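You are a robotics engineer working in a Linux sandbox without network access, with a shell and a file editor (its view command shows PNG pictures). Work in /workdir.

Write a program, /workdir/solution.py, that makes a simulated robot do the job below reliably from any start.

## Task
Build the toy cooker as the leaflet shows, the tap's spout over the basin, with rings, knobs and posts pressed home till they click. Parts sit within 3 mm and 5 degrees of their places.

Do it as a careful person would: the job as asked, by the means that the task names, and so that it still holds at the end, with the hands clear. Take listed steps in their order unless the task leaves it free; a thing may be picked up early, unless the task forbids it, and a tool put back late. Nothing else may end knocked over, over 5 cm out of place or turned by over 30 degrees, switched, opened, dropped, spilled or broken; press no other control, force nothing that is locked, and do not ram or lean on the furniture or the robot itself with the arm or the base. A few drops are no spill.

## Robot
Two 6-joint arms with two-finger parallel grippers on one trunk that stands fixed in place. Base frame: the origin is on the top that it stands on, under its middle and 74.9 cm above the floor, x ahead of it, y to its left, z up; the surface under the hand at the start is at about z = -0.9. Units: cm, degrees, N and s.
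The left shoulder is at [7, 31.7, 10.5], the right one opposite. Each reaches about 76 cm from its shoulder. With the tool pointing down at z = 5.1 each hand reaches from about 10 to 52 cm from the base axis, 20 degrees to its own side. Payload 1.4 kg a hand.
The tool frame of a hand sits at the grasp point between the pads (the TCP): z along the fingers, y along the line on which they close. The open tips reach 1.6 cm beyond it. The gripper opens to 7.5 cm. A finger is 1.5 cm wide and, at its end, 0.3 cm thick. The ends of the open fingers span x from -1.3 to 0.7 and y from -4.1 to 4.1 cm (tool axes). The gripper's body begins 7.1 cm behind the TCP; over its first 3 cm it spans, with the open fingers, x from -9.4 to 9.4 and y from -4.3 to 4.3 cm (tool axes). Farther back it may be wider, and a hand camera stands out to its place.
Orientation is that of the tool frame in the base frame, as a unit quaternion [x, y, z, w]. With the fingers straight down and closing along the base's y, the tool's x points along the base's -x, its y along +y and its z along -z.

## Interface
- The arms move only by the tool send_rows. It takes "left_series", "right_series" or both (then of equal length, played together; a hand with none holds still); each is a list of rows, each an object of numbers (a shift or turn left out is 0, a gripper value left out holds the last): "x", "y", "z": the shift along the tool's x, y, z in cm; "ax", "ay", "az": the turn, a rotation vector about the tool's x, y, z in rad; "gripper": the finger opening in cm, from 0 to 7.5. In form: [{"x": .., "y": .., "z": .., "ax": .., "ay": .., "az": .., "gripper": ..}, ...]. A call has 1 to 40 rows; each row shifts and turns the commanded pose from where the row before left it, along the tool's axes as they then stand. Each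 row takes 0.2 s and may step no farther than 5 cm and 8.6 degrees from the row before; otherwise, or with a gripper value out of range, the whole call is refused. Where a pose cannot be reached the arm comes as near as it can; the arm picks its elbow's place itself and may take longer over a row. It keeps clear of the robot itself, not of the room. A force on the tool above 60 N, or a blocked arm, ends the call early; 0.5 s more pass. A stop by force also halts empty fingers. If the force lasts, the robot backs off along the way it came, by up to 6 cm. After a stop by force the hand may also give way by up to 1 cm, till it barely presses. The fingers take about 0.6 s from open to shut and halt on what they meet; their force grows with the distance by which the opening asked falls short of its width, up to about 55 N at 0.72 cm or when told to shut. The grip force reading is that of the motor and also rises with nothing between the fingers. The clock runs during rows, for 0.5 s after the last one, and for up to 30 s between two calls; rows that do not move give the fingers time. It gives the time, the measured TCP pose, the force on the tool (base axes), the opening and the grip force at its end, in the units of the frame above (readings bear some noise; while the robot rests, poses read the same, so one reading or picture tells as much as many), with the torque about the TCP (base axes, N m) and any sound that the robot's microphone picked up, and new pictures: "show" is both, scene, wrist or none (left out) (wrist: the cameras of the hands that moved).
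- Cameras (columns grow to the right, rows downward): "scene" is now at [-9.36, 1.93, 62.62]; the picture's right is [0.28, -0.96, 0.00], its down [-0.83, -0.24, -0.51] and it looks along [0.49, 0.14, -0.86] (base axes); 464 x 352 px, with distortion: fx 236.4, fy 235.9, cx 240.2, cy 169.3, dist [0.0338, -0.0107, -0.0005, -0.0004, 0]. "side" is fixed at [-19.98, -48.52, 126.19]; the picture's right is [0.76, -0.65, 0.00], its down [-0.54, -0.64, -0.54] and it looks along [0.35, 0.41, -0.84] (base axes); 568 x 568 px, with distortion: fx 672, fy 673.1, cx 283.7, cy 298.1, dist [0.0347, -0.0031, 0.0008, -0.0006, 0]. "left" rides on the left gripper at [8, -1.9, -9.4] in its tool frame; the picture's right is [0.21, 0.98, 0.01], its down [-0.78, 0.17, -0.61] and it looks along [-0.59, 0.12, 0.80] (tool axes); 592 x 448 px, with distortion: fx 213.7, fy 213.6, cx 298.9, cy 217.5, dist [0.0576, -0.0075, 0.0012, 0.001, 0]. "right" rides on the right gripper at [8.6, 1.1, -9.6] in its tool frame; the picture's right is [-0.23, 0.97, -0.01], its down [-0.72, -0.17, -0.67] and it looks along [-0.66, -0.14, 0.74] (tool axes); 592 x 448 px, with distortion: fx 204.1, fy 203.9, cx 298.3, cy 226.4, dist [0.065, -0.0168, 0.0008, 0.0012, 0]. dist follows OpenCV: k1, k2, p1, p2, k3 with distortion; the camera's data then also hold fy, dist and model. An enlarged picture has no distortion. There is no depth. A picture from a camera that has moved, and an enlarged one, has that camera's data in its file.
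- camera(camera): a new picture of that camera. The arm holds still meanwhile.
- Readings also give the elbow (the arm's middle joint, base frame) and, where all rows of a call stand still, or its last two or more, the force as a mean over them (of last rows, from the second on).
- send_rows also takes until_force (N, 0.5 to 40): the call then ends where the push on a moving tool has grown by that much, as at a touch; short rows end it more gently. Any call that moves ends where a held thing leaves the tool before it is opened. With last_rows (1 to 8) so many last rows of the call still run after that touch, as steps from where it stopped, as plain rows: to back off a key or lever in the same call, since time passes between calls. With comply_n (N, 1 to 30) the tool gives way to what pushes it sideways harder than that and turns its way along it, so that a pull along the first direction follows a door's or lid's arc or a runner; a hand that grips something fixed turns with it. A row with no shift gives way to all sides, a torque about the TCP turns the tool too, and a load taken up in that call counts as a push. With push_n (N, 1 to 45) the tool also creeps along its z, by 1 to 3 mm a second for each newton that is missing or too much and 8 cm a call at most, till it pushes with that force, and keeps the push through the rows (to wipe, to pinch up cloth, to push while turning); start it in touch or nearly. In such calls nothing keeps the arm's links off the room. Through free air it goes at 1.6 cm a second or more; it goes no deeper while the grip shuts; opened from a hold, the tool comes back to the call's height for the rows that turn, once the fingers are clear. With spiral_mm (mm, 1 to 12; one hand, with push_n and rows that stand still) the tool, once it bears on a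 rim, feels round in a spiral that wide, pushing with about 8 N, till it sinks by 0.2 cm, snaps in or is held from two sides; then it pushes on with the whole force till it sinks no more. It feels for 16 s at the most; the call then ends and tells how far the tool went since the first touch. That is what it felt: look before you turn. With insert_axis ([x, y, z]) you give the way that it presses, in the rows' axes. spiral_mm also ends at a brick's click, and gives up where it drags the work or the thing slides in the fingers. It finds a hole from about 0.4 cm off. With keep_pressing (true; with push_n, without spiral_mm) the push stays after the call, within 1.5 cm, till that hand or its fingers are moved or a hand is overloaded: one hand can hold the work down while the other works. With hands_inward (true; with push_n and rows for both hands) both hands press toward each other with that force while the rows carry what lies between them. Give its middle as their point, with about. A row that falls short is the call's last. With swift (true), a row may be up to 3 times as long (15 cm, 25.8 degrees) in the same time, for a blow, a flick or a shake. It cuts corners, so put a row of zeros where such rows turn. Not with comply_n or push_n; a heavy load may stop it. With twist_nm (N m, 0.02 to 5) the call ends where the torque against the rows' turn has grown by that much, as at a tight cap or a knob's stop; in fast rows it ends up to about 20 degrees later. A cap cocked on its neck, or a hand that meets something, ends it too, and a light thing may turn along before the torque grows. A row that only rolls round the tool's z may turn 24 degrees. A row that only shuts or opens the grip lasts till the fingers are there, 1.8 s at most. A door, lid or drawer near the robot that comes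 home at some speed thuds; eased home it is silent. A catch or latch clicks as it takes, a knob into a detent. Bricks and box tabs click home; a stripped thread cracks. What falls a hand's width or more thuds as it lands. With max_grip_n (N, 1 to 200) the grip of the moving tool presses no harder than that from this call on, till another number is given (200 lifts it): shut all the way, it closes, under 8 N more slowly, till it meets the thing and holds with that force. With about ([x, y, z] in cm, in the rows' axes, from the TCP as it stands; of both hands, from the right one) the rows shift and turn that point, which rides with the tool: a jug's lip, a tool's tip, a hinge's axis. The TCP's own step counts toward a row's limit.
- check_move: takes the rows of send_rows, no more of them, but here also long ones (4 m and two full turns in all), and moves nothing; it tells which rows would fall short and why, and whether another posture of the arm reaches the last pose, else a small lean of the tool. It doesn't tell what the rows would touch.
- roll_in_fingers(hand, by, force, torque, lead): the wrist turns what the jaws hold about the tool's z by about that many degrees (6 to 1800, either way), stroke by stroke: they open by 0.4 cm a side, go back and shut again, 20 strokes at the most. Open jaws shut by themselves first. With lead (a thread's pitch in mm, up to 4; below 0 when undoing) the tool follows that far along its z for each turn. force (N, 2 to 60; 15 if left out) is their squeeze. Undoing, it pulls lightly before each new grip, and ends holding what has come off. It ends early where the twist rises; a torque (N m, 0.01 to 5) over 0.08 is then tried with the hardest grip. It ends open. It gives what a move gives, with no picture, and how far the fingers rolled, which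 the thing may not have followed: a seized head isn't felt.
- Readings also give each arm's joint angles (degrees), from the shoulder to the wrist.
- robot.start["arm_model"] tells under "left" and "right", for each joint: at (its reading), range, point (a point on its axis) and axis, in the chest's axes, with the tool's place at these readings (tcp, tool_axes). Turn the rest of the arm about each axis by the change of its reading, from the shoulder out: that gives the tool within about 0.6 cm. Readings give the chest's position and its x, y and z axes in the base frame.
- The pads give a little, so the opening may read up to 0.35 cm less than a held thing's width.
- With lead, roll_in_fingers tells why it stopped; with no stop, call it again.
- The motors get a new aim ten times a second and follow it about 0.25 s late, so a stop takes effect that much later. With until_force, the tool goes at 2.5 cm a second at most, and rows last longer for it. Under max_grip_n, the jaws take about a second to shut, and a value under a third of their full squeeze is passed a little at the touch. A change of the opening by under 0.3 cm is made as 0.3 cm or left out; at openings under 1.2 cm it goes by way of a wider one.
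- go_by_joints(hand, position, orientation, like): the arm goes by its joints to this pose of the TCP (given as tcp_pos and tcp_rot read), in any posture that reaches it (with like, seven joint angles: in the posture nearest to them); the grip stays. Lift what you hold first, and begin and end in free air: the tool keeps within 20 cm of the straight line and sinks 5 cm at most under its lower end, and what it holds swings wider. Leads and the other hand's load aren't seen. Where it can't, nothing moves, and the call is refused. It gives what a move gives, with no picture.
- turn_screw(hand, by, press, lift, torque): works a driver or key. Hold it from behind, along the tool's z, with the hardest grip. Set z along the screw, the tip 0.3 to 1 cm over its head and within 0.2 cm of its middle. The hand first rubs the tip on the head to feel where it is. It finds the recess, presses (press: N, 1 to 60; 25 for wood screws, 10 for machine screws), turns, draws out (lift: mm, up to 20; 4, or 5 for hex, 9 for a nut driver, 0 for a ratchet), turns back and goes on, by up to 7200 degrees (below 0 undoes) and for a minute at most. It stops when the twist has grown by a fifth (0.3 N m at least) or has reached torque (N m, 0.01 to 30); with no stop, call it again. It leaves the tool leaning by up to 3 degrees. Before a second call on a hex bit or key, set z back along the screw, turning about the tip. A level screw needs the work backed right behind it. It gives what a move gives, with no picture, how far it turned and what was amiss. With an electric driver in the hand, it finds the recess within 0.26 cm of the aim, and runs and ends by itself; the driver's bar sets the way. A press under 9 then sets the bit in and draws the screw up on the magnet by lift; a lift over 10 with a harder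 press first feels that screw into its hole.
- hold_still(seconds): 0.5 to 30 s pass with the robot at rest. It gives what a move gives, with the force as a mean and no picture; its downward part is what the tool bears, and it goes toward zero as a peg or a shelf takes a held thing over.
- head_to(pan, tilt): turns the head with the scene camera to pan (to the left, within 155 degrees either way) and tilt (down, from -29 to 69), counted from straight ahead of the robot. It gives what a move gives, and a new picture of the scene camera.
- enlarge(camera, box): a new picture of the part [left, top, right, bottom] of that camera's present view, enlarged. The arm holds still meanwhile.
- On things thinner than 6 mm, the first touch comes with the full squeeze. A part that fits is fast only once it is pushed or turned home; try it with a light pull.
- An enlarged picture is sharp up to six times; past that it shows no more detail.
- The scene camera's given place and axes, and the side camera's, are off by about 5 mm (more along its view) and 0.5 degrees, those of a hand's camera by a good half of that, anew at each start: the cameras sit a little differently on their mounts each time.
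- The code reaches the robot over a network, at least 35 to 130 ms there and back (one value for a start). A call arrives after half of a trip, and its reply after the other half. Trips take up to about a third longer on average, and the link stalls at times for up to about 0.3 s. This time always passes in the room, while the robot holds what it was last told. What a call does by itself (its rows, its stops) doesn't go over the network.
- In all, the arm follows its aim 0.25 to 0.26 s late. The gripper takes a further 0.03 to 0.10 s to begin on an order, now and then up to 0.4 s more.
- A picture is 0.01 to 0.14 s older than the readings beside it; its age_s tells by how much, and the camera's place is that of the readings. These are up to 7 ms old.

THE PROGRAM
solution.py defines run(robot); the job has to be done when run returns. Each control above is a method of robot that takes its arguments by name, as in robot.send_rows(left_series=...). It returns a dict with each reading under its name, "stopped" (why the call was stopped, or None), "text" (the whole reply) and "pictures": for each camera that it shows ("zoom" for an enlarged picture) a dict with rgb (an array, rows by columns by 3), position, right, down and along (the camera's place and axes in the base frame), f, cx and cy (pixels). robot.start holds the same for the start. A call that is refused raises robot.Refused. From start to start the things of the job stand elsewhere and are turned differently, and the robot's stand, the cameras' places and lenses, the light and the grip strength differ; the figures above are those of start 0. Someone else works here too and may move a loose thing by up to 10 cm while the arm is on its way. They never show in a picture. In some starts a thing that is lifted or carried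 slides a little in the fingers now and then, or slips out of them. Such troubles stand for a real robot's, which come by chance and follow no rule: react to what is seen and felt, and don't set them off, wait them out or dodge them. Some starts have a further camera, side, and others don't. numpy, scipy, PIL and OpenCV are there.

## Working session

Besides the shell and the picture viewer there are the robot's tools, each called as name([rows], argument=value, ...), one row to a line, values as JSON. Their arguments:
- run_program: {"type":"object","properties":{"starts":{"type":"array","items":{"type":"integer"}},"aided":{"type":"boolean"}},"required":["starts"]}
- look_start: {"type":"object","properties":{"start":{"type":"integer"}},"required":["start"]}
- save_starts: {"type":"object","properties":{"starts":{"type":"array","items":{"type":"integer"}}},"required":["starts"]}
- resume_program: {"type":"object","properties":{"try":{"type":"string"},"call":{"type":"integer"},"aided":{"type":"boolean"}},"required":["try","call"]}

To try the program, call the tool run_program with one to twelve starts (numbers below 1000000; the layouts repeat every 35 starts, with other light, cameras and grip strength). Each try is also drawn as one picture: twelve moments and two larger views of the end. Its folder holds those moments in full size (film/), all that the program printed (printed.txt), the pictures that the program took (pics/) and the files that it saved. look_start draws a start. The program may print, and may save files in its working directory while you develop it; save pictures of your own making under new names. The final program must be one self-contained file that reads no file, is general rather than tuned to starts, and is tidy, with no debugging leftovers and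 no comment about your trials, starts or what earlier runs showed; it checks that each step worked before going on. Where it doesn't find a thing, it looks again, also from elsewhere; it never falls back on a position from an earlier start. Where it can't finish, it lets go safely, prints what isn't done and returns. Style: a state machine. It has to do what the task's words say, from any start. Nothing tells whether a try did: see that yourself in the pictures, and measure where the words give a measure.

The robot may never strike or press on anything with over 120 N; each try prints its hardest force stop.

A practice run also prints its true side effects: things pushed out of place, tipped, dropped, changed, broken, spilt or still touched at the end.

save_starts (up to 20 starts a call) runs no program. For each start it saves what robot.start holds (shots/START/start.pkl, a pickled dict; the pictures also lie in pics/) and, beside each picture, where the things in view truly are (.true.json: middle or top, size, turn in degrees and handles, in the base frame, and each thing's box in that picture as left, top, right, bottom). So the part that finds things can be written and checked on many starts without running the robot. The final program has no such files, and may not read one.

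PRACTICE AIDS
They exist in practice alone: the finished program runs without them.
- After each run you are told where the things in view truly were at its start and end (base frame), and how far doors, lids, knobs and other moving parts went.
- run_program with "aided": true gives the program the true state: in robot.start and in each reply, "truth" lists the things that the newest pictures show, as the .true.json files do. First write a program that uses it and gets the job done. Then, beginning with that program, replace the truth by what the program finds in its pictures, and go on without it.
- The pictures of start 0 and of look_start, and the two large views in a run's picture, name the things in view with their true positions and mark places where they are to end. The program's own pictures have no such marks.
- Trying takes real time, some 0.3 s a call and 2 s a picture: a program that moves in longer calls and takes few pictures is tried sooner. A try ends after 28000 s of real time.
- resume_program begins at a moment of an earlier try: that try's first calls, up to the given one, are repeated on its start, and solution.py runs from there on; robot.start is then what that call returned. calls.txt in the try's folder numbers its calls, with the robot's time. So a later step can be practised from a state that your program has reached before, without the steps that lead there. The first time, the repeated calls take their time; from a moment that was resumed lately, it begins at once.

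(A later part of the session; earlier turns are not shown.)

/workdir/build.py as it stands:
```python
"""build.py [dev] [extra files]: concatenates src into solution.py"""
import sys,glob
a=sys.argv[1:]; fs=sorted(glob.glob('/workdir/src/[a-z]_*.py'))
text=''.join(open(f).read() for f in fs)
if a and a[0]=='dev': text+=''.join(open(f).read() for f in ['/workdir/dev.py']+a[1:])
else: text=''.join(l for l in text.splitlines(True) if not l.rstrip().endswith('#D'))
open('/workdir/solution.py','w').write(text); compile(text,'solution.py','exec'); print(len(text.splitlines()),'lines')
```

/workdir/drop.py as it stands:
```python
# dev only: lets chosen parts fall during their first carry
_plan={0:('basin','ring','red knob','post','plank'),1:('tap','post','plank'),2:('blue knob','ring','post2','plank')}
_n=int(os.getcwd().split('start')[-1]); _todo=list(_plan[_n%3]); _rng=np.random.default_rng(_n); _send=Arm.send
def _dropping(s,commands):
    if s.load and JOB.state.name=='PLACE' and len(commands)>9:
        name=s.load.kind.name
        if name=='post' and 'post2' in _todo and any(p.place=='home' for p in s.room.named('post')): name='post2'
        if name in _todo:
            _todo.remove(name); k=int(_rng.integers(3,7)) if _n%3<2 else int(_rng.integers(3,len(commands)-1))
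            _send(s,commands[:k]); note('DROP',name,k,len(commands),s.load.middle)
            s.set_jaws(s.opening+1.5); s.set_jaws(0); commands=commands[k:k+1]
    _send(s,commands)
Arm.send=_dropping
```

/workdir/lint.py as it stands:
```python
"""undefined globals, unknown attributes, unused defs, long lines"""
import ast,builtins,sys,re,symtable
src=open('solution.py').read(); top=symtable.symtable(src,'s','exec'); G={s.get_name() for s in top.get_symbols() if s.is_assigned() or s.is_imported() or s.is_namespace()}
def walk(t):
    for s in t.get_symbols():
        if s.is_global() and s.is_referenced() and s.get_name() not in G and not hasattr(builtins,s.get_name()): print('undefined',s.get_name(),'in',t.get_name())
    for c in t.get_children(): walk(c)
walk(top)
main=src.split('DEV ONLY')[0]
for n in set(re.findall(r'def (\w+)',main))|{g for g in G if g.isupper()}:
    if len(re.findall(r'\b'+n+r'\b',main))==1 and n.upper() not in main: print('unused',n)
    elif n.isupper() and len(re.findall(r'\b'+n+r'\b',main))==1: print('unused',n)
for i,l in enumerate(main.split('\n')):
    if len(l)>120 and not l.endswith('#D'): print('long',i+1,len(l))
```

```bash
cd /workdir && python3 lint.py; python3 build.py dev drop.py && cp -r src src_035
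```

```text
undefined STOP in snapshot
undefined RESUME in run
undefined PATCH in run
2759 lines
```

run_program(starts=[210,211,212,213,214,215,216,217,218,219,220,221], aided=true)

```text
start 210: the program ran to its end; ended at 3740 s after 2618 calls; force stops 0; side effects: none; picture: runs/035_start210/film.png
truly, at the start (base frame, cm): toy cooker block middle [41.7, 24.0, 2.8], turned 86.0 degrees; toy sink basin middle [26.8, -19.2, 0.3], turned 91.0 degrees; toy tap middle [21.0, 40.2, -0.1], turned 6.0 degrees; tiled back board middle [42.4, 52.7, 4.7], turned 103.0 degrees; red toy plank middle [50.1, -8.7, -0.1], turned 90.0 degrees; toy hob ring middle [26.7, -9.4, -0.2], turned -127.0 degrees; toy hob ring middle [27.1, -1.8, -0.2], turned 95.0 degrees; red toy knob middle [23.4, 28.2, 0.1], turned -2.0 degrees; red toy knob middle [27.0, 8.3, 0.1], turned 84.0 degrees; blue toy knob middle [12.9, -22.3, 0.1], turned -171.0 degrees; grooved post middle [36.2, 59.6, 6.5], turned 103.0 degrees; grooved post middle [40.0, 43.7, 6.5], turned 103.0 degrees; parts rest middle [40.1, 52.1, 0.2], turned -77.0 degrees; pencil case middle [68.6, -28.1, 2.2], turned -87.0 degrees
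truly, at the end (base frame, cm): toy cooker block middle [41.1, 19.8, 2.8], turned 114.0 degrees; toy sink basin middle [38.8, 26.2, 4.9], turned -170.0 degrees; toy tap middle [36.1, 24.9, 6.9], turned 114.0 degrees; tiled back board middle [42.4, 52.7, 4.7], turned 103.0 degrees; red toy plank middle [50.1, -8.7, -0.1], turned 90.0 degrees; toy hob ring middle [41.6, 17.9, 6.1], turned -47.0 degrees; toy hob ring middle [44.3, 12.0, 6.1], turned 134.0 degrees; red toy knob middle [49.8, 14.5, 6.3], turned 6.0 degrees; red toy knob middle [47.1, 20.4, 6.3], turned 173.0 degrees; blue toy knob middle [43.6, 28.3, 6.3], turned 4.0 degrees; grooved post middle [25.3, 64.8, 0.0], turned 78.0 degrees; grooved post middle [40.0, 43.7, 6.5], turned 103.0 degrees
place: the basin has slipped out of the fingers
place: the ring has slipped out of the fingers
place: the red knob has slipped out of the fingers
place: the post has slipped out of the fingers
place: the post does not go in
place: the post does not go in
place: the post does not go in
place: the post does not go in
place: the post does not go in
place: the post does not go in
place: the post does not go in
Not put in: post, post, board, plank

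start 211: the program ran to its end; ended at 1505 s after 965 calls; force stops 0; side effects: none; picture: runs/035_start211/film.png
truly, at the start (base frame, cm): toy cooker block middle [33.9, 31.9, 3.7], turned -81.0 degrees; toy sink basin middle [24.0, 1.6, 0.9], turned -149.0 degrees; toy tap middle [56.7, 11.9, 0.4], turned 67.0 degrees; tiled back board middle [67.5, 39.2, 5.7], turned 3.0 degrees; red toy plank middle [25.3, -10.6, 0.4], turned 35.0 degrees; toy hob ring middle [5.7, 15.0, 0.3], turned 80.0 degrees; toy hob ring middle [39.8, 8.3, 0.3], turned -36.0 degrees; red toy knob middle [11.1, 19.5, 0.6], turned -32.0 degrees; red toy knob middle [15.5, 15.0, 0.6], turned 177.0 degrees; blue toy knob middle [12.3, 7.6, 0.6], turned -139.0 degrees; grooved post middle [76.4, 44.7, 7.8], turned 3.0 degrees; grooved post middle [58.2, 43.7, 7.8], turned 179.0 degrees; leaflet middle [49.5, -16.2, 12.3], turned -157.0 degrees; pencil case middle [15.3, -41.7, 2.7], turned -160.0 degrees; parts rest middle [67.4, 41.8, 0.7], turned -177.0 degrees
truly, at the end (base frame, cm): toy cooker block middle [33.7, 31.9, 3.7], turned -156.0 degrees; toy sink basin middle [26.5, 29.5, 6.0], turned -95.0 degrees; toy tap middle [27.9, 26.3, 8.2], turned -155.0 degrees; tiled back board middle [67.4, 39.7, 5.7], turned 3.0 degrees; red toy plank middle [25.3, -10.6, 0.4], turned 35.0 degrees; toy hob ring middle [42.4, 35.5, 7.3], turned 89.0 degrees; toy hob ring middle [35.7, 32.5, 7.3], turned -5.0 degrees; red toy knob middle [33.0, 38.7, 7.6], turned 82.0 degrees; red toy knob middle [39.6, 41.7, 7.6], turned -129.0 degrees; blue toy knob middle [24.2, 34.7, 7.6], turned 5.0 degrees; grooved post middle [48.2, 30.4, 11.8], turned 24.0 degrees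; grooved post middle [51.6, 37.2, 0.8], turned -89.0 degrees
place: the tap has slipped out of the fingers
take: the ring is not where it was
place: the post has slipped out of the fingers
nudge: the post lay out of reach
nudge: the post lay out of reach
nudge: the post lay out of reach
nudge: the post lay out of reach
nudge: the post lay out of reach
nudge: the post lay out of reach
choose: the post is not to be found
choose: the post is not to be found
Not put in: post, board, plank

start 212: the program ran to its end; ended at 1768 s after 1143 calls; force stops 0; side effects: none; picture: runs/035_start212/film.png
truly, at the start (base frame, cm): toy cooker block middle [42.2, 6.3, 3.5], turned -76.0 degrees; toy sink basin middle [40.1, -36.0, 1.1], turned 39.0 degrees; toy tap middle [14.7, 36.2, 0.7], turned 99.0 degrees; tiled back board middle [30.0, 33.6, 5.3], turned 74.0 degrees; red toy plank middle [49.8, -22.1, 0.7], turned -86.0 degrees; toy hob ring middle [41.5, -22.6, 0.6], turned 105.0 degrees; toy hob ring middle [24.2, -17.2, 0.6], turned -149.0 degrees; red toy knob middle [12.0, 1.6, 0.9], turned 132.0 degrees; red toy knob middle [30.4, -8.9, 0.9], turned 39.0 degrees; blue toy knob middle [33.8, -26.1, 0.9], turned 50.0 degrees; grooved post middle [28.2, 42.4, 7.1], turned 74.0 degrees; grooved post middle [23.7, 27.2, 7.1], turned 74.0 degrees; parts rest middle [27.9, 34.2, 0.9], turned -106.0 degrees; leaflet middle [62.5, 16.6, 13.7], turned -76.0 degrees; ball of twine middle [56.8, 66.2, 3.4], turned -40.0 degrees; pencil case middle [80.9, -40.8, 3.1], turned -71.0 degrees
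truly, at the end (base frame, cm): toy cooker block middle [33.5, 6.4, 3.5], turned -104.0 degrees; toy sink basin middle [31.4, 0.1, 5.5], turned 175.0 degrees; toy tap middle [34.3, -0.6, 7.5], turned -101.0 degrees; tiled back board middle [39.8, 4.8, 10.8], turned 76.0 degrees; red toy plank middle [39.7, 4.8, 16.5], turned -103.0 degrees; toy hob ring middle [34.2, 8.1, 6.7], turned 152.0 degrees; toy hob ring middle [35.7, 14.3, 6.7], turned -160.0 degrees; red toy knob middle [28.5, 9.5, 6.9], turned 179.0 degrees; red toy knob middle [30.0, 15.6, 6.9], turned 55.0 degrees; blue toy knob middle [26.5, 1.3, 6.9], turned 1.0 degrees; grooved post middle [37.2, -5.9, 10.6], turned 77.0 degrees; grooved post middle [42.3, 15.5, 10.6], turned 76.0 degrees
take: the basin is not where it was
place: the ring has slipped out of the fingers
place: the blue knob has slipped out of the fingers
place: the post has slipped out of the fingers
place: the block is not where it was
place: the plank has slipped out of the fingers
The cooker is built.

start 213: the program ran to its end; ended at 1369 s after 967 calls; force stops 0; side effects: none; picture: runs/035_start213/film.png
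truly, at the start (base frame, cm): toy cooker block middle [30.8, -3.1, 3.3], turned 3.0 degrees; toy sink basin middle [16.0, -48.4, 0.8], turned 16.0 degrees; toy tap middle [27.7, 17.0, 0.4], turned -1.0 degrees; tiled back board middle [45.1, 25.8, 5.3], turned 114.0 degrees; red toy plank middle [54.1, -43.4, 0.3], turned 146.0 degrees; toy hob ring middle [45.1, -21.0, 0.3], turned -19.0 degrees; toy hob ring middle [22.2, -39.2, 0.3], turned 148.0 degrees; red toy knob middle [35.5, -23.9, 0.5], turned -23.0 degrees; red toy knob middle [51.6, -19.2, 0.5], turned 157.0 degrees; blue toy knob middle [31.3, -34.6, 0.5], turned -85.0 degrees; grooved post middle [37.5, 31.6, 7.2], turned 114.0 degrees; grooved post middle [44.4, 16.2, 7.2], turned -71.0 degrees; parts rest middle [43.0, 24.8, 0.6], turned -66.0 degrees; ball of twine middle [58.6, 56.9, 3.3], turned -39.0 degrees; leaflet middle [67.9, 0.1, 12.3], turned -79.0 degrees; pencil case middle [73.1, -55.9, 2.5], turned -104.0 degrees
truly, at the end (base frame, cm): toy cooker block middle [30.8, -3.1, 3.3], turned 3.0 degrees; toy sink basin middle [37.8, -3.4, 5.5], turned 132.0 degrees; toy tap middle [37.6, -0.2, 7.6], turned 3.0 degrees; tiled back board middle [30.4, 3.7, 11.2], turned -177.0 degrees; red toy plank middle [30.4, 3.7, 17.2], turned -177.0 degrees; toy hob ring middle [28.8, -2.9, 6.7], turned 14.0 degrees; toy hob ring middle [22.0, -3.3, 6.7], turned -165.0 degrees; red toy knob middle [22.4, -9.6, 7.0], turned 61.0 degrees; red toy knob middle [29.1, -9.2, 7.0], turned -155.0 degrees; blue toy knob middle [38.1, -8.7, 7.0], turned -8.0 degrees; grooved post middle [42.2, 4.4, 10.9], turned -177.0 degrees; grooved post middle [18.7, 3.1, 10.9], turned -177.0 degrees
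place: the basin has slipped out of the fingers
place: the ring has slipped out of the fingers
place: the red knob has slipped out of the fingers
place: the post has slipped out of the fingers
place: the plank has slipped out of the fingers
The cooker is built.

start 214: the program ran to its end; ended at 1865 s after 1325 calls; force stops 0; side effects: none; picture: runs/035_start214/film.png
truly, at the start (base frame, cm): toy cooker block middle [30.9, 18.7, 3.6], turned -84.0 degrees; toy sink basin middle [49.9, 4.7, 1.1], turned -120.0 degrees; toy tap middle [51.8, 33.9, 0.6], turned -32.0 degrees; tiled back board middle [35.4, 46.9, 5.6], turned 58.0 degrees; red toy plank middle [53.2, -21.5, 0.6], turned 3.0 degrees; toy hob ring middle [26.9, -12.5, 0.5], turned -28.0 degrees; toy hob ring middle [43.5, -2.7, 0.5], turned 92.0 degrees; red toy knob middle [8.1, -2.5, 0.8], turned 35.0 degrees; red toy knob middle [50.9, 24.0, 0.8], turned 31.0 degrees; blue toy knob middle [25.1, -18.4, 0.8], turned -171.0 degrees; grooved post middle [35.9, 56.6, 7.6], turned 58.0 degrees; grooved post middle [27.0, 42.1, 7.6], turned 58.0 degrees; parts rest middle [33.3, 48.2, 0.9], turned -122.0 degrees; leaflet middle [67.5, 16.6, 12.7], turned -98.0 degrees; pencil case middle [68.6, -38.7, 2.6], turned -95.0 degrees
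truly, at the end (base frame, cm): toy cooker block middle [30.3, 14.2, 3.6], turned -3.0 degrees; toy sink basin middle [37.2, 13.2, 5.8], turned -138.0 degrees; toy tap middle [37.5, 16.4, 7.9], turned -3.0 degrees; tiled back board middle [30.7, 21.1, 11.5], turned -3.0 degrees; red toy plank middle [30.6, 21.1, 17.7], turned -3.0 degrees; toy hob ring middle [28.3, 14.6, 7.1], turned -2.0 degrees; toy hob ring middle [21.5, 15.0, 7.1], turned 134.0 degrees; red toy knob middle [21.2, 8.7, 7.3], turned -29.0 degrees; red toy knob middle [28.0, 8.3, 7.3], turned -18.0 degrees; blue toy knob middle [37.0, 7.8, 7.3], turned -159.0 degrees; grooved post middle [42.5, 20.5, 11.3], turned -3.0 degrees; grooved post middle [18.9, 21.8, 11.3], turned -3.0 degrees
place: the tap has slipped out of the fingers
place: the post does not get over its seat
place: the post does not go in
place: the plank has slipped out of the fingers
All is in place, but not clicked home: post

start 215: the program ran to its end; ended at 1779 s after 1128 calls; force stops 0; side effects: none; picture: runs/035_start215/film.png
truly, at the start (base frame, cm): toy cooker block middle [20.3, -5.2, 3.3], turned -89.0 degrees; toy sink basin middle [11.9, -42.9, 1.0], turned 26.0 degrees; toy tap middle [40.4, 11.0, 0.6], turned -129.0 degrees; tiled back board middle [32.9, 30.7, 5.2], turned 100.0 degrees; red toy plank middle [49.7, -39.2, 0.5], turned 79.0 degrees; toy hob ring middle [29.8, -34.3, 0.5], turned 163.0 degrees; toy hob ring middle [45.4, -6.4, 0.5], turned -173.0 degrees; red toy knob middle [24.7, -41.4, 0.7], turned 74.0 degrees; red toy knob middle [24.5, -23.9, 0.7], turned 58.0 degrees; blue toy knob middle [39.4, -8.1, 0.7], turned 7.0 degrees; grooved post middle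 [27.4, 37.8, 7.0], turned 100.0 degrees; grooved post middle [30.0, 22.2, 7.0], turned 100.0 degrees; parts rest middle [30.7, 30.3, 0.8], turned -80.0 degrees; leaflet middle [61.7, 3.3, 13.8], turned -78.0 degrees; pencil case middle [68.6, -51.2, 3.0], turned -146.0 degrees; ball of twine middle [64.8, 58.5, 3.2], turned -24.0 degrees
truly, at the end (base frame, cm): toy cooker block middle [20.2, -5.2, 3.3], turned -89.0 degrees; toy sink basin middle [19.8, -11.7, 5.3], turned 113.0 degrees; toy tap middle [22.7, -11.7, 7.3], turned -89.0 degrees; tiled back board middle [33.1, 30.7, 5.2], turned 100.0 degrees; red toy plank middle [49.7, -39.2, 0.5], turned 79.0 degrees; toy hob ring middle [20.4, 3.0, 6.5], turned 138.0 degrees; toy hob ring middle [20.5, -3.3, 6.5], turned -142.0 degrees; red toy knob middle [14.6, -3.4, 6.7], turned -136.0 degrees; red toy knob middle [14.6, 2.9, 6.7], turned 163.0 degrees; blue toy knob middle [14.8, -11.8, 6.7], turned 82.0 degrees; grooved post middle [26.5, 5.8, 10.4], turned 91.0 degrees; grooved post middle [26.8, -16.0, 10.4], turned -89.0 degrees
choose: the basin is not to be found
place: the ring has slipped out of the fingers
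place: the blue knob has slipped out of the fingers
take: the fingers did not get hold of the blue knob
place: the post has slipped out of the fingers
check: the post does not sit right
recover: out of the left arm's reach
recover: out of the left arm's reach
recover: out of the left arm's reach
recover: out of the left arm's reach
recover: out of the left arm's reach
recover: out of the left arm's reach
Not put in: post, board, plank

start 216: the program ran to its end; ended at 959 s after 531 calls; force stops 0; side effects: none; picture: runs/035_start216/film.png
truly, at the start (base frame, cm): toy cooker block middle [27.4, -5.1, 3.3], turned -102.0 degrees; toy sink basin middle [31.5, -30.6, 0.6], turned -109.0 degrees; toy tap middle [38.3, 12.6, 0.2], turned -40.0 degrees; tiled back board middle [44.6, 28.2, 5.3], turned 62.0 degrees; red toy plank middle [43.6, -26.4, 0.1], turned -104.0 degrees; toy hob ring middle [17.2, -35.0, 0.1], turned -42.0 degrees; toy hob ring middle [15.2, -46.3, 0.1], turned 125.0 degrees; red toy knob middle [-3.4, -18.9, 0.3], turned -82.0 degrees; red toy knob middle [42.7, 6.4, 0.3], turned -148.0 degrees; blue toy knob middle [9.8, -9.9, 0.3], turned -4.0 degrees; grooved post middle [44.1, 38.4, 7.3], turned 62.0 degrees; grooved post middle [35.8, 22.9, 7.3], turned 62.0 degrees; parts rest middle [42.0, 29.6, 0.4], turned -118.0 degrees; leaflet middle [61.6, -16.6, 11.7], turned -96.0 degrees; ball of twine middle [70.5, 40.7, 2.8], turned -92.0 degrees; pencil case middle [50.0, -66.3, 2.4], turned -133.0 degrees
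truly, at the end (base frame, cm): toy cooker block middle [27.4, -5.1, 3.3], turned -102.0 degrees; toy sink basin middle [25.2, -12.0, 5.5], turned 85.0 degrees; toy tap middle [28.5, -12.7, 7.7], turned -101.0 degrees; tiled back board middle [44.6, 28.2, 5.3], turned 62.0 degrees; red toy plank middle [43.6, -26.4, 0.1], turned -104.0 degrees; toy hob ring middle [17.2, -35.0, 0.1], turned -42.0 degrees; toy hob ring middle [29.5, 3.8, 6.8], turned -33.0 degrees; red toy knob middle [-3.4, -18.9, 0.3], turned -82.0 degrees; red toy knob middle [42.7, 6.4, 0.3], turned -148.0 degrees; blue toy knob middle [9.8, -9.9, 0.3], turned -4.0 degrees; grooved post middle [44.1, 38.4, 7.3], turned 62.0 degrees; grooved post middle [35.8, 22.9, 7.3], turned 62.0 degrees
place: the basin has slipped out of the fingers
place: the ring has slipped out of the fingers
take: the fingers do not get down to the ring
recover: the right arm has fallen short of its aim
recover: the right arm has fallen short of its aim
take: the fingers do not get down to the ring
recover: the right arm has fallen short of its aim
take: the fingers do not get down to the ring
recover: the right arm has fallen short of its aim
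recover: the right arm has fallen short of its aim
Not put in: ring, red knob, red knob, blue knob, post, post, board, plank

start 217: the program ran to its end; ended at 1512 s after 1039 calls; force stops 0; side effects: none; picture: runs/035_start217/film.png
truly, at the start (base frame, cm): toy cooker block middle [35.9, 22.0, 3.8], turned -101.0 degrees; toy sink basin middle [52.2, 23.1, 1.3], turned 49.0 degrees; toy tap middle [23.7, 44.4, 0.8], turned 85.0 degrees; tiled back board middle [49.2, 48.0, 5.7], turned -111.0 degrees; red toy plank middle [37.3, -8.8, 0.8], turned -2.0 degrees; toy hob ring middle [9.4, -14.3, 0.7], turned -133.0 degrees; toy hob ring middle [28.9, -28.0, 0.7], turned -94.0 degrees; red toy knob middle [24.0, 4.7, 1.0], turned -64.0 degrees; red toy knob middle [20.8, -3.0, 1.0], turned -64.0 degrees; blue toy knob middle [17.1, 14.0, 1.0], turned 153.0 degrees; grooved post middle [48.0, 57.4, 7.6], turned -111.0 degrees; grooved post middle [42.0, 41.9, 7.6], turned -111.0 degrees; pencil case middle [58.0, -40.2, 2.8], turned -115.0 degrees; parts rest middle [47.0, 48.9, 1.1], turned -111.0 degrees
truly, at the end (base frame, cm): toy cooker block middle [32.0, 21.9, 3.8], turned -42.0 degrees; toy sink basin middle [36.7, 16.9, 5.9], turned 37.0 degrees; toy tap middle [38.8, 19.2, 7.9], turned -41.0 degrees; tiled back board middle [36.5, 26.9, 11.5], turned 139.0 degrees; red toy plank middle [36.5, 27.0, 17.4], turned -42.0 degrees; toy hob ring middle [30.7, 23.4, 7.1], turned -54.0 degrees; toy hob ring middle [25.8, 27.8, 7.1], turned 30.0 degrees; red toy knob middle [21.7, 23.2, 7.4], turned -46.0 degrees; red toy knob middle [26.6, 18.8, 7.4], turned -76.0 degrees; blue toy knob middle [33.2, 13.0, 7.4],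 turned 112.0 degrees; grooved post middle [27.8, 34.6, 11.2], turned 138.0 degrees; grooved post middle [45.1, 19.3, 11.2], turned 138.0 degrees
place: the tap has slipped out of the fingers
place: the post has slipped out of the fingers
place: the plank has slipped out of the fingers
The cooker is built.

start 218: the program ran to its end; ended at 2407 s after 1882 calls; force stops 0; side effects: none; picture: runs/035_start218/film.png
truly, at the start (base frame, cm): toy cooker block middle [28.2, 15.3, 3.4], turned 89.0 degrees; toy sink basin middle [30.9, -31.1, 0.8], turned -21.0 degrees; toy tap middle [40.5, 44.0, 0.8], turned 72.0 degrees; tiled back board middle [29.2, 44.5, 5.4], turned 54.0 degrees; red toy plank middle [52.6, -27.8, 0.3], turned -73.0 degrees; toy hob ring middle [34.8, -4.1, 0.3], turned -134.0 degrees; toy hob ring middle [46.0, -3.8, 0.3], turned -152.0 degrees; red toy knob middle [27.1, -4.2, 0.5], turned 125.0 degrees; red toy knob middle [46.9, 6.4, 0.5], turned -12.0 degrees; blue toy knob middle [18.1, -17.8, 0.5], turned -58.0 degrees; grooved post middle [30.4, 54.2, 7.4], turned 54.0 degrees; grooved post middle [20.4, 40.2, 7.4], turned 54.0 degrees; parts rest middle [27.2, 45.9, 0.6], turned -126.0 degrees; pencil case middle [69.1, -43.3, 2.5], turned -138.0 degrees
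truly, at the end (base frame, cm): toy cooker block middle [28.2, 15.2, 3.4], turned 89.0 degrees; toy sink basin middle [29.0, 22.3, 5.6], turned 74.0 degrees; toy tap middle [25.8, 22.4, 7.7], turned 88.0 degrees; tiled back board middle [29.2, 44.5, 5.4], turned 54.0 degrees; red toy plank middle [52.6, -27.8, 0.3], turned -73.0 degrees; toy hob ring middle [27.9, 13.2, 6.9], turned 180.0 degrees; toy hob ring middle [35.3, 2.9, 6.9], turned -143.0 degrees; red toy knob middle [23.2, -5.8, 0.5], turned 82.0 degrees; red toy knob middle [44.5, 12.1, 0.5], turned -135.0 degrees; blue toy knob middle [18.1, -17.8, 0.5], turned -58.0 degrees; grooved post middle [30.4, 54.2, 7.4], turned 54.0 degrees; grooved post middle [20.4, 40.2, 7.4], turned 54.0 degrees
place: the ring has slipped out of the fingers
place: the red knob does not go in
place: the red knob does not go in
place: the red knob does not go in
place: the red knob does not go in
place: the red knob does not go in
place: the red knob does not go in
place: the red knob does not go in
place: the red knob does not go in
Not put in: red knob, red knob, blue knob, post, post, board, plank

start 219: the program ran to its end; ended at 1819 s after 1156 calls; force stops 0; side effects: none; picture: runs/035_start219/film.png
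truly, at the start (base frame, cm): toy cooker block middle [30.2, 18.5, 3.0], turned -101.0 degrees; toy sink basin middle [30.7, -3.2, 0.5], turned -131.0 degrees; toy tap middle [40.7, 39.0, 0.1], turned 156.0 degrees; tiled back board middle [30.6, 52.0, 4.9], turned 87.0 degrees; red toy plank middle [38.2, -16.1, 0.1], turned 96.0 degrees; toy hob ring middle [8.0, -7.9, 0.0], turned 59.0 degrees; toy hob ring middle [21.6, -10.0, 0.0], turned -177.0 degrees; red toy knob middle [10.8, 6.1, 0.3], turned 168.0 degrees; red toy knob middle [16.8, -30.7, 0.3], turned -46.0 degrees; blue toy knob middle [17.0, 3.6, 0.3], turned -42.0 degrees; grooved post middle [26.6, 60.4, 6.7], turned 87.0 degrees; grooved post middle [25.8, 44.1, 6.7], turned 87.0 degrees; pencil case middle [58.1, -36.4, 2.4], turned -111.0 degrees; parts rest middle [28.3, 52.1, 0.4], turned -93.0 degrees; leaflet middle [61.9, 7.5, 12.7], turned -95.0 degrees
truly, at the end (base frame, cm): toy cooker block middle [30.5, 19.0, 3.0], turned -59.0 degrees; toy sink basin middle [33.5, 13.0, 5.1], turned -83.0 degrees; toy tap middle [36.1, 14.5, 7.1], turned -59.0 degrees; tiled back board middle [36.2, 22.4, 10.5], turned -59.0 degrees; red toy plank middle [36.2, 22.4, 16.4], turned 121.0 degrees; toy hob ring middle [26.4, 26.4, 6.3], turned 135.0 degrees; toy hob ring middle [29.8, 20.8, 6.3], turned 116.0 degrees; red toy knob middle [21.3, 23.2, 6.5], turned -41.0 degrees; red toy knob middle [24.6, 17.7, 6.5], turned 75.0 degrees; blue toy knob middle [29.1, 10.3, 6.5], turned 49.0 degrees; grooved post middle [30.4, 32.1, 10.3], turned 121.0 degrees; grooved post middle [42.0, 12.8, 10.3], turned -59.0 degrees
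place: the basin has slipped out of the fingers
place: the ring has slipped out of the fingers
place: the red knob has slipped out of the fingers
place: the post has slipped out of the fingers
place: the plank has slipped out of the fingers
The cooker is built.

start 220: the program ran to its end; ended at 1474 s after 924 calls; force stops 0; side effects: none; picture: runs/035_start220/film.png
truly, at the start (base frame, cm): toy cooker block middle [35.4, 11.5, 3.3], turned -26.0 degrees; toy sink basin middle [38.9, -6.7, 0.6], turned 175.0 degrees; toy tap middle [26.1, 38.2, 0.1], turned 59.0 degrees; tiled back board middle [54.7, 36.6, 5.3], turned -107.0 degrees; red toy plank middle [44.5, -20.3, 0.0], turned -97.0 degrees; toy hob ring middle [30.2, -22.3, 0.0], turned 87.0 degrees; toy hob ring middle [6.4, -13.7, 0.0], turned 98.0 degrees; red toy knob middle [53.5, -15.7, 0.3], turned -34.0 degrees; red toy knob middle [22.0, -25.2, 0.3], turned 179.0 degrees; blue toy knob middle [13.6, -24.6, 0.3], turned 9.0 degrees; grooved post middle [52.6, 46.6, 7.4], turned -107.0 degrees; grooved post middle [47.5, 29.4, 7.4], turned -107.0 degrees; parts rest middle [52.3, 37.4, 0.4], turned -107.0 degrees; pencil case middle [61.2, -49.9, 2.1], turned -113.0 degrees; leaflet middle [65.6, 8.4, 12.0], turned -104.0 degrees
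truly, at the end (base frame, cm): toy cooker block middle [27.1, 11.8, 3.3], turned 5.0 degrees; toy sink basin middle [34.5, 11.9, 5.5], turned -180.0 degrees; toy tap middle [34.2, 15.2, 7.8], turned 5.0 degrees; tiled back board middle [54.7, 36.6, 5.3], turned -107.0 degrees; red toy plank middle [44.5, -20.3, 0.0], turned -97.0 degrees; toy hob ring middle [25.0, 11.9, 6.9], turned 107.0 degrees; toy hob ring middle [17.8, 11.3, 6.9], turned 133.0 degrees; red toy knob middle [25.5, 5.3, 7.1], turned 61.0 degrees; red toy knob middle [18.4, 4.7, 7.1], turned -101.0 degrees; blue toy knob middle [35.0, 6.1, 7.1], turned -61.0 degrees; grooved post middle [44.0, 49.5, 1.2], turned -122.0 degrees; grooved post middle [14.0, 18.0, 11.3], turned -175.0 degrees
place: the tap has slipped out of the fingers
take: the blue knob is not where it was
place: the post has slipped out of the fingers
nudge: the post lay out of reach
nudge: the post lay out of reach
choose: the post is not to be found
choose: the post is not to be found
choose: the post is not to be found
choose: the post is not to be found
choose: the post is not to be found
choose: the post is not to be found
Not put in: post, board, plank

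start 221: the program ran to its end; ended at 1436 s after 888 calls; force stops 0; side effects: none; picture: runs/035_start221/film.png
truly, at the start (base frame, cm): toy cooker block middle [29.1, 19.7, 3.3], turned -169.0 degrees; toy sink basin middle [25.5, -32.5, 0.6], turned -17.0 degrees; toy tap middle [23.3, 63.2, 0.1], turned -50.0 degrees; tiled back board middle [23.3, 44.4, 5.3], turned 102.0 degrees; red toy plank middle [23.5, -9.9, 0.1], turned 98.0 degrees; toy hob ring middle [36.4, -12.1, 0.0], turned 57.0 degrees; toy hob ring middle [43.6, -26.7, 0.0], turned -14.0 degrees; red toy knob middle [6.3, -7.6, 0.3], turned -172.0 degrees; red toy knob middle [17.4, -18.6, 0.3], turned -8.0 degrees; blue toy knob middle [42.1, -0.6, 0.3], turned 160.0 degrees; grooved post middle [16.9, 52.1, 7.3], turned 102.0 degrees; grooved post middle [20.4, 34.8, 7.3], turned 102.0 degrees; leaflet middle [57.2, 17.2, 12.1], turned -81.0 degrees; parts rest middle [20.9, 43.9, 0.4], turned -78.0 degrees; pencil case middle [67.6, -37.9, 2.5], turned -126.0 degrees
truly, at the end (base frame, cm): toy cooker block middle [29.1, 19.7, 3.3], turned -169.0 degrees; toy sink basin middle [21.9, 18.8, 5.5], turned 100.0 degrees; toy tap middle [22.5, 15.6, 7.7], turned -169.0 degrees; tiled back board middle [23.3, 44.4, 5.3], turned 102.0 degrees; red toy plank middle [23.5, -9.9, 0.1], turned 98.0 degrees; toy hob ring middle [38.2, 21.1, 6.8], turned 161.0 degrees; toy hob ring middle [31.2, 19.8, 6.8], turned 42.0 degrees; red toy knob middle [30.0, 26.2, 7.1], turned 154.0 degrees; red toy knob middle [36.9, 27.6, 7.1], turned 19.0 degrees; blue toy knob middle [20.8, 24.4, 7.1], turned 141.0 degrees; grooved post middle [42.6, 15.0, 11.2], turned 11.0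 degrees; grooved post middle [10.6, 23.0, 0.5], turned -93.0 degrees
place: the ring has slipped out of the fingers
place: the blue knob has slipped out of the fingers
place: the post has slipped out of the fingers
nudge: the post lay out of reach
nudge: the post lay out of reach
nudge: the post lay out of reach
nudge: the post lay out of reach
nudge: the post lay out of reach
nudge: the post lay out of reach
nudge: the post lay out of reach
Not put in: post, board, plank
```

```bash
cd /workdir && ./nt 035_start218 | head -60
```

```text
[14 3] FOUND rest [26.92 44.85 0.58] 0.77  table
[65 22] chi [1. 0. 0. 0. 0. 1. 0. 0. 0. 0. 0. 0. 0. 0. 1. 1. 1. 1. 0. 1. 0. 1. 1. 1.] L 27.376137037989515 -0.33618877194007135
[71 24] FOUND plank [52.34 -28.11 0.38] 0.64  table
[72 24] recall rest 0.75
[72 24] FOUND rest [26.72 45.73 0.74] 0.75  table
[73 25] FOUND ring [34.44 -4.28 0.36] 0.74  table
[74 25] FOUND ring [45.65 -3.96 0.4 ] 0.73  table
[75 26] FOUND red knob [46.52 6.23 0.69] 0.66  table
[76 27] FOUND red knob [26.72 -4.4 0.68] 0.57  table
[78 28] FOUND blue knob [17.86 -17.98 0.64] 0.52  table
[79 28] FOUND basin [30.67 -31.28 1.07] 0.81  table
[86 38] FOUND tap [40.31 43.9 0.91] 0.55 [0. 0.79 0.62] table
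[86 44] CHOSE basin 3.6 right 5 home tilt 40
[130 47] SEATED basin 0.05 -0.00 0.2 False
[135 47] confirm ring 0.74
[136 48] confirm red knob 0.64
[137 48] confirm red knob 0.58
[138 48] confirm blue knob 0.59
[139 48] review basin 0.63 0.00
[139 48] CHOSE tap 2.7 left 203 home tilt 46
[179 51] urge 1.0 2.8 N [-0.09 0.05 0.4 ] [0.8 -0.9 0.4]
[193 54] SEATED tap 0.02 -0.04 0.6 False
[201 54] confirm red knob 0.63
[202 54] confirm red knob 0.57
[203 54] confirm blue knob 0.56
[204 54] review tap 0.70 0.00
[204 54] review basin 0.65 0.63
[204 55] CHOSE ring 2.4 right 2 home tilt 16
[219 56] DROP ring 8 14 [34.97 3.75 12.01]
[222 56] TROUBLE the ring has slipped out of the fingers
[232 56] confirm red knob 0.62
[233 56] confirm red knob 0.56
[234 56] confirm blue knob 0.54
[237 57] recall ring 0.00
[238 57] recall ring 0.00
[245 59] recall ring 0.00
[246 59] recall ring 0.00
[254 60] recall ring 0.00
[255 61] recall ring 0.00
[326 71] review tap 0.69 0.70
[326 71] review basin 0.66 0.65
[326 71] CHOSE ring 2.2 left 1 home tilt 8
[368 74] SEATED ring 0.01 0.02 0.2 True
[373 75] confirm red knob 0.64
[374 75] confirm red knob 0.57
[375 75] confirm blue knob 0.58
[378 75] recall ring 0.00
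[379 75] recall ring 0.52
[383 77] FOUND ring [27.46 6.32 6.71] 0.52 [0. 0.01 1. ] socket
[383 78] CHOSE ring 4.3 left 2 home tilt 16
[426 82] SEATED ring 0.01 0.04 0.1 True
[431 82] confirm red knob 0.63
[432 82] confirm red knob 0.61
[433 82] confirm blue knob 0.59
[434 82] review tap 0.74 0.70
[434 82] review basin 0.64 0.66
[434 83] CHOSE red knob 2.0 left 0 home tilt 0
[518 89] urge 1.0 4.5 N [-0.04 -0.01 0.44] [-5.9 5. 1.8]
[519 89] urge 1.6 7.2 N [-0.07 -0.06 0.41] [-2.3 1.7 5.9]
[520 90] urge 2.2 9.9 N [-0.08 -0.08 0.4 ] [4.2 -2.9 12. ]
```

```bash
cd /workdir && cat src/d_arm.py
```

```text
# ---------------------------------------------------------------- the head and the arms

class Camera:
    """What the head and the hands share; both tell the true pose of their camera from the one that is given."""

    def __init__(self, robot, room, name):
        self.robot, self.room, self.name = robot, room, name
        self.lens = Lens(robot.start["pictures"][name])
        self.mount_error, self.casts = np.zeros(6), []  # the colour casts that the robot's own grey has shown
        self.slack = np.zeros(6)                        # where each joint lies in its backlash, from -1 to 1

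    def develop(self, data):
        pose = self.true_pose(given_pose(data), self.slack)
        view = inverse(pose)
        hulls = [carry(view, np.add(middle, half * CUBE)) for middle, half in ROBOT_BOXES[:6]]
        balls = [np.c_[carry(view, MAST_BALLS[:, :3]), MAST_BALLS[:, 3]]]
        for arm in self.room.arms:
            centres, radii = arm.balls(arm.q[None], arm.opening)
            balls.append(np.c_[carry(view, centres[0]), radii + 0.3][-7 if arm is self else 0:])
            hulls += [carry(inverse(self.mount) if arm is self else view @ arm.tool, hull)
                      for hull in hand_hulls(arm.opening)]
        picture = Picture(data, pose, hulls, np.vstack(balls))
        if np.allclose(picture.focal, self.lens.focal, 0.01):
            own = cv2.erode(picture.covered([]).astype(np.uint8), np.ones((25, 25))) > 0
            if own.mean() > 0.03:
                self.casts.append((np.median(picture.tones()[own], 0) - ROBOT_TONE) * (1, 1, 0))
        picture.cast = np.median(self.casts or [np.zeros(3)], 0)
        return picture

    def look(self):
        return self.develop(self.robot.camera(camera=self.name)["pictures"][self.name])

    def zoom(self, points, margin):
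        """An enlarged picture of these points with a margin (cm) round them."""
        there = carry(inverse(self.pose), points)
        there = there[there[:, 2] > min(2, there[:, 2].max() - 1)]
        pixels = self.lens.project(there[:, None] + margin * halo(there)).reshape(-1, 2).clip(0, self.lens.size)
        size = np.clip(np.ptp(pixels, axis=0), self.lens.size[0] / 7, self.lens.size)
        low = np.clip((pixels.min(0) + pixels.max(0) - size) / 2, 0, self.lens.size - size)
        reply = self.robot.enlarge(camera=self.name, box=[int(v) for v in (*low, *(low + size))])
        return self.develop(reply["pictures"]["zoom"])


class Head(Camera):
    def __init__(self, robot, room):
        super().__init__(robot, room, "scene")
        self.base, self.given = np.eye(4), given_pose(robot.start["pictures"]["scene"])

    @property
    def pose(self):
        return self.true_pose(self.given, self.slack)

    def true_pose(self, given, _slack):
        return self.base @ given @ twist(self.mount_error)

    def turn_to(self, pan, tilt):
        data = self.robot.head_to(pan=float(pan), tilt=float(tilt))["pictures"]["scene"]
        self.given = given_pose(data)
        return self.develop(data)

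    def look_round(self, pans=(50, -50, 5)):
        return [self.turn_to(pan, 56) for pan in pans]

    @staticmethod
    def angles_for(point, aside):
        """The pan and tilt, in degrees, that look past a point by that much."""
        x, y, z = point - NECK
        return (np.degrees([np.arctan2(y, x), np.arctan2(-z, np.hypot(x, y))]) + aside).clip((-150, 0), (150, 68))

    def zoom(self, points, margin):
        """Turns first if the points are out of view, or show better past the arms from another angle."""
        angles = self.angles_for(points.mean(0), grid((0, 15, -15, 30, -30, 45, -45, 60, -60), (0, 15)))
        poses = [self.pose, *shift(*NECK) @ turn(Z, angles[:, 0] * DEG) @ turn(Y, angles[:, 1] * DEG) @ NECK_TO_EYE]
        centres, radii = (np.concatenate(column, -2 + i) for i, column in
                          enumerate(zip(*[arm.balls(arm.q[None], arm.opening) for arm in self.room.arms])))
        shares = []
        for view in inverse(np.array(poses)):
            there = carry(view, points)
            shares.append((self.lens.holds(self.lens.project(there), 6 + 3 * margin)
                           & ~behind_balls(there, carry(view, centres[0]), radii + 1)).mean())
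        if max(shares) > shares[0] + 0.1:
            self.turn_to(*angles[np.argmax(shares) - 1])
        return super().zoom(points, margin)


class Arm(Camera):
    """An arm with its hand and camera. Poses and joint angles are the true ones unless called read or given."""

    def __init__(self, robot, room, side):
        super().__init__(robot, room, side)
        self.side = side
        self.load = self.grasp = self.grip = self.held_at = None        # what it holds, how, where, and at what opening
        self.base = self.given_base = shift(*ARM_BASES[side])
        self.offsets, self.sag, self.backlash, self.read_q = np.zeros(6), SAG, BACKLASH, np.zeros(6)
        self.read(robot.start)
        self.command = self.read_q                      # the posture of the commanded pose
        self.aim, self.lead = self.q, np.zeros(6)       # the posture wanted, and by how much the command leads it
        self.given_mount = inverse(tool_at(self.base, self.read_q)) @ given_pose(robot.start["pictures"][side])
        self.hand, self.clicks = hand_balls(self.given_mount[:3, 3]), 0

    # -- where it is

    def read(self, reply):
        pose = shift(*reply[self.side + "_tcp_pos"])
        pose[:3, :3] = Rotation.from_quat(reply[self.side + "_tcp_rot"]).as_matrix()
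        read_q = joints_for(self.given_base, pose)
        self.slack = np.clip(self.slack - (read_q - self.read_q) / (self.backlash + 1e-6), -1, 1)
        self.read_q, self.opening, self.reply = read_q, reply[self.side + "_grip_width"], reply

    def as_true(self, read_q, slack=0):
        return read_q + self.offsets + self.sag * own_weight(read_q) + self.backlash * slack

    def as_read(self, q):
        guess = 2 * q - self.as_true(q)
        return guess + q - self.as_true(guess)

    @property
    def q(self):
        return self.as_true(self.read_q, self.slack)

    @property
    def tool(self):
        return tool_at(self.base, self.q)

    @property
    def target(self):
        return tool_at(self.base, self.aim)

    @property
    def stowed(self):
        return abs(self.aim - STOWED).max() < 8 * DEG

    @property
    def force(self):
        return np.array(self.reply[self.side + "_contact_force"])

    @property
    def mount(self):
        return self.given_mount @ twist(self.mount_error)

    @property
    def pose(self):
        return self.tool @ self.mount

    def true_pose(self, given, slack):
        read_q = joints_for(self.given_base, given @ inverse(self.given_mount))
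        return tool_at(self.base, self.as_true(read_q, slack)) @ self.mount

    def limits(self, margin=0.0):
        return JOINT_LOW + self.offsets + margin, JOINT_HIGH + self.offsets - margin

    def open_hand(self, opening):
        """The centres of the hand's balls in the tool frame, for one or many openings."""
        return self.hand[:, :3] + np.multiply.outer(np.multiply.outer(opening / 2, self.hand[:, 4]), (0, 1, 0))

    def balls(self, q, opening, loaded=False):
        """Centres and radii of balls that cover the hand, what it holds, and the links, in postures q[n, 6]."""
        frames = links(self.base, q)
        groups = [(frames[-1], self.open_hand(opening), self.hand[:, 3])]
        if loaded and self.load:
            groups.append((frames[-1] @ self.grip, self.load.kind.balls[:, :3], self.load.kind.balls[:, 3]))
        groups += [(frames[link], balls[:, :3], balls[:, 3]) for link, balls in LINK_BALLS.items()]
        return (np.concatenate([carry(frame, centres) for frame, centres, _ in groups], 1),
                np.concatenate([radii for _, _, radii in groups]))

    def fits(self, kind):
        """Which grasps keep all of the hand but its pads clear of the part."""
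        room = box_distance(carry(kind.grasps, self.open_hand(kind.widths + 1.6)), kind.boxes) - self.hand[:, 3]
        return (room > np.where(self.hand[:, 4] == 0, 0.6, 0.1)).all(1)

    def way_up(self, tool, height):
        """Postures that lift the fingertips straight up from a pose; the hand tips where the wrist needs it."""
        way, tilt, (low, high) = [joints_for(self.base, tool)], 0.0, self.limits(1.5 * DEG)
        hinge = shift(*(tool @ shift(z=FINGER_TIP))[:3, 3]) @ turn(Z, way[0][0])
        for z in np.arange(0.5, height + 0.01, 0.5):
            tilts = tilt + np.array([0, 0.5, -0.5, 1, -1, 1.5, -1.5, 2, -2, 3, -3, 5, -5, 8, -8]) * DEG
            q = np.nan_to_num(joints_for(self.base, shift(z=z) @ hinge @ turn(Y, tilts) @ inverse(hinge) @ tool))
            good = np.flatnonzero(((q > low) & (q < high)).all(1) & (q[:, 2] > 25 * DEG))
            if len(good) == 0:
                break
            tilt = tilts[good[0]]
            way.append(q[good[0]])
        return np.array(way)

    # -- moving it

    def call(self, rows, **options):
        reply = self.robot.send_rows(**{self.side + "_series": rows}, **options)
        for arm in self.room.arms:
            arm.read(reply)
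        self.clicks += any(word in str(self.reply.get("heard")) for word in ("snap", "click"))
        if self.load:
            self.load.pose = self.tool @ self.grip

    def pick_up(self, thing, grasp, grip):
        self.load, self.grasp, self.grip, self.held_at, thing.place = thing, grasp, grip, self.opening, "hand"

    @property
    def has_lost_load(self):
        return self.load is not None and self.opening < max(self.held_at - 0.8, self.held_at / 2)

    def send(self, commands):
        """Takes the commanded pose through these read postures, one a row."""
        commands = np.vstack([self.command, commands])
        poses = tool_at(self.given_base, commands)
        self.call([dict(zip(("x", "y", "z", "ax", "ay", "az"), map(float, step)))
                   for step in untwist(inverse(poses[:-1]) @ poses[1:])])
        self.command = commands[-1]
        if self.reply["stopped"] or self.has_lost_load:
            passed = np.linspace(commands[:-1], commands[1:], 9).reshape(-1, 6)
            reset = "is now the measured" in self.reply["text"]
            self.command = self.read_q if reset else passed[length(passed - self.read_q).argmin()]
            self.aim, self.lead = self.as_true(self.command), np.zeros(6)
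            raise Trouble(self.reply["stopped"] or f"the {self.load.kind.name} has slipped out of the fingers")
        short = re.search(r"short by ([\d.]+) cm and ([\d.]+)", self.reply["text"])
        if short and float(short[1]) + float(short[2]) / 10 > 0.55:
            raise Trouble(f"the {self.side} arm has fallen short of its aim")

    def follow(self, way, pace, lead=None):
        """Moves the aim along a line of postures, easing in and out, by at most that pace (cm a row)."""
        if not np.isfinite(way).all():
            raise Trouble(f"out of the {self.side} arm's reach")
        leads = np.linspace(self.lead, self.lead if lead is None else lead, len(way) + 1)[1:]
        line = np.vstack([self.command, np.clip(self.as_read(way) + leads, JOINT_LOW, JOINT_HIGH)])
        poses = tool_at(self.given_base, line)
        distances, angles = gap(poses[:-1], poses[1:])
        gone = np.r_[0, np.cumsum(np.max([distances, 34 * angles, 28 * abs(np.diff(line, axis=0)).max(1)], 0) + 1e-6)]
        calls = int(gone[-1] / pace / 36) + 1
        count = int(min(gone[-1] / pace / calls + 4, 2 * gone[-1] / pace + 2))
        speeds = np.minimum(np.minimum(np.arange(count), np.arange(count)[::-1]) + 1, 4)
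        for call in range(calls):
            along = gone[-1] * (call + np.cumsum(speeds) / speeds.sum()) / calls
            self.send(np.transpose([np.interp(along, gone, joint) for joint in line.T]))
        self.aim, self.lead = way[-1], leads[-1]

    def swing(self, way):
        self.follow(way[1:], 2.6 if self.load else 4.0, np.zeros(6))

    def travel(self, q, margin=2.5):
        """Goes to a posture by a way that keeps clear of everything."""
        if not np.isfinite(q).all():
            raise Trouble(f"out of the {self.side} arm's reach")
        if abs(q - self.aim).max() > 0.5 * DEG:
            for way in self.room.path(self, q, margin):
                self.swing(way)

    def hover(self, tool, height=10.0):
        """Travels to a place above a pose where the hand is well clear of everything."""
        way = self.way_up(tool, height)
        room = self.room.clearances(self, np.nan_to_num(way), self.opening, loaded=True)[0]
        self.travel(way[(np.minimum(room, 3) - 0.01 * abs(np.arange(len(way)) - 3)).argmax()])

    def descend(self, tool):
        """Comes down on a pose from above."""
        self.follow(self.way_up(tool, self.target[2, 3] - tool[2, 3])[::-1], 1.0)

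    def rise(self, height):
        self.follow(self.way_up(self.target, height), 1.5)

    def slide(self, tool, pace=1.0):
        """Takes the tool straight to a pose."""
        self.follow(joints_for(self.base, blend(self.target, tool, np.linspace(0, 1, 13)[1:])), pace)

    def lean(self, lead, pace=1.0):
        """Changes by how much the command leads the aim."""
        self.follow(np.tile(self.aim, (12, 1)), pace, lead)

    def settle(self, within, tries):
        """Makes up for what the soft joints lag behind."""
        for _ in range(tries):
            distance, angle = gap(self.tool, self.target)
            if distance + 3 * angle > within:
                self.lean(np.clip(self.lead + self.aim - self.q, -4 * DEG, 4 * DEG))

    def stray(self):
        """The change of posture that would undo what the tool has turned and gone sideways from its aim."""
        return joints_for(self.base, shift(z=self.tool[2, 3] - self.target[2, 3]) @ self.target) - self.q

    def step_down(self, depth):
        self.follow(joints_for(self.base, shift(z=-depth) @ self.target)[None], 0.6, self.lead + 0.8 * self.stray())

    @property
    def held_up(self):
        """By how much something keeps the tool above its aim."""
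        return self.tool[2, 3] - self.target[2, 3]

    def strength(self, q, point):
        """The hardest push straight down at a point that the soft joints can give in these postures, in N."""
        return MOST_LEAD / length(joint_torques(links(self.base, q), point, -UP) / STIFFNESS)

    def bear_down(self, point, most):
        """Leads the soft joints so that they press straight down at a point, harder and harder, till a click."""
        clicks = self.clicks
        for force in np.arange(most % 6 + 6, most + 1, 6):
            more = np.clip(self.force + (0, 0, -force), (-3, -3, -9), 3) * (0.4, 0.4, 1)
            leads = self.lead + np.linspace(0, joint_torques(links(self.base, self.q), point, more) / STIFFNESS, 9)[1:]
            leads = leads[length(self.as_read(self.aim) + leads - self.read_q) < MOST_LEAD]
            if self.clicks > clicks or len(leads) == 0:
                break
            self.lean(leads[-1], 0.6)
            note("  push", force, self.force, self.reply[self.side + "_moment"], self.clicks - clicks, "%.0f" % self.strength(self.q, point), "%.1f" % (length(self.lead) / DEG))  #D

    def urge(self, point, depth):
        """Presses lightly straight down at a point, which merely lowering the soft arm does not, to sink that deep."""
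        lead, goal = self.lead, self.held_up - depth
        for overdrive in 1.0, 1.6, 2.2, 2.8:
            if self.held_up > goal:
                torques = joint_torques(links(self.base, self.q), point, -UP)
                give = torques / STIFFNESS
                self.lean(lead + self.q - self.aim + overdrive * give / (100 * give @ torques), 0.6)
                note("  urge", overdrive, "%.1f N" % (overdrive / (100 * give @ torques)), (self.tool - self.target)[:3, 3], self.force)  #D
        self.follow(np.linspace(self.aim, joints_for(self.base, shift(z=self.held_up) @ self.target), 12), 0.6, lead)

    def haul(self, tools, lift):
        """Drags a heavy thing through these poses, bearing some of its weight (N); the joints' lag is made up for."""
        self.lean(self.lead + joint_torques(links(self.base, self.q), self.tool[:3, 3], (0, 0, lift)) / STIFFNESS, 0.6)
        for q in joints_for(self.base, tools):
            lead = self.lead + 0.7 * (self.aim - self.q)
            if length(q + lead - self.q) > 23 * DEG:
                break
            self.follow(np.linspace(self.aim, q, 4)[1:], 0.8, lead)
            note("  haul", untwist(inverse(self.target) @ self.tool) / np.repeat((1, DEG), 3), "%.1f" % (length(lead) / DEG), self.opening, self.force)  #D

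    def relax(self):
        """Takes the place where the tool has got to as its aim, so that it pushes no more."""
        for _ in range(2):
            self.follow(np.linspace(self.aim, self.q, 12), 1.5, np.zeros(6))

    def set_jaws(self, opening, force=200):
        self.call([{"gripper": float(np.clip(opening, 0, WIDEST))}, {"x": 0.0}], max_grip_n=force)

    def resync(self):
        """Makes sure, in free air, that the robot has the commanded pose where this program thinks it is."""
        pose = tool_at(self.given_base, self.command)
        self.read(self.robot.go_by_joints(hand=self.side, position=pose[:3, 3].tolist(),
                                          orientation=Rotation.from_matrix(pose[:3, :3]).as_quat().tolist(),
                                          like=list(self.reply[self.side + "_joint angles"])))
```

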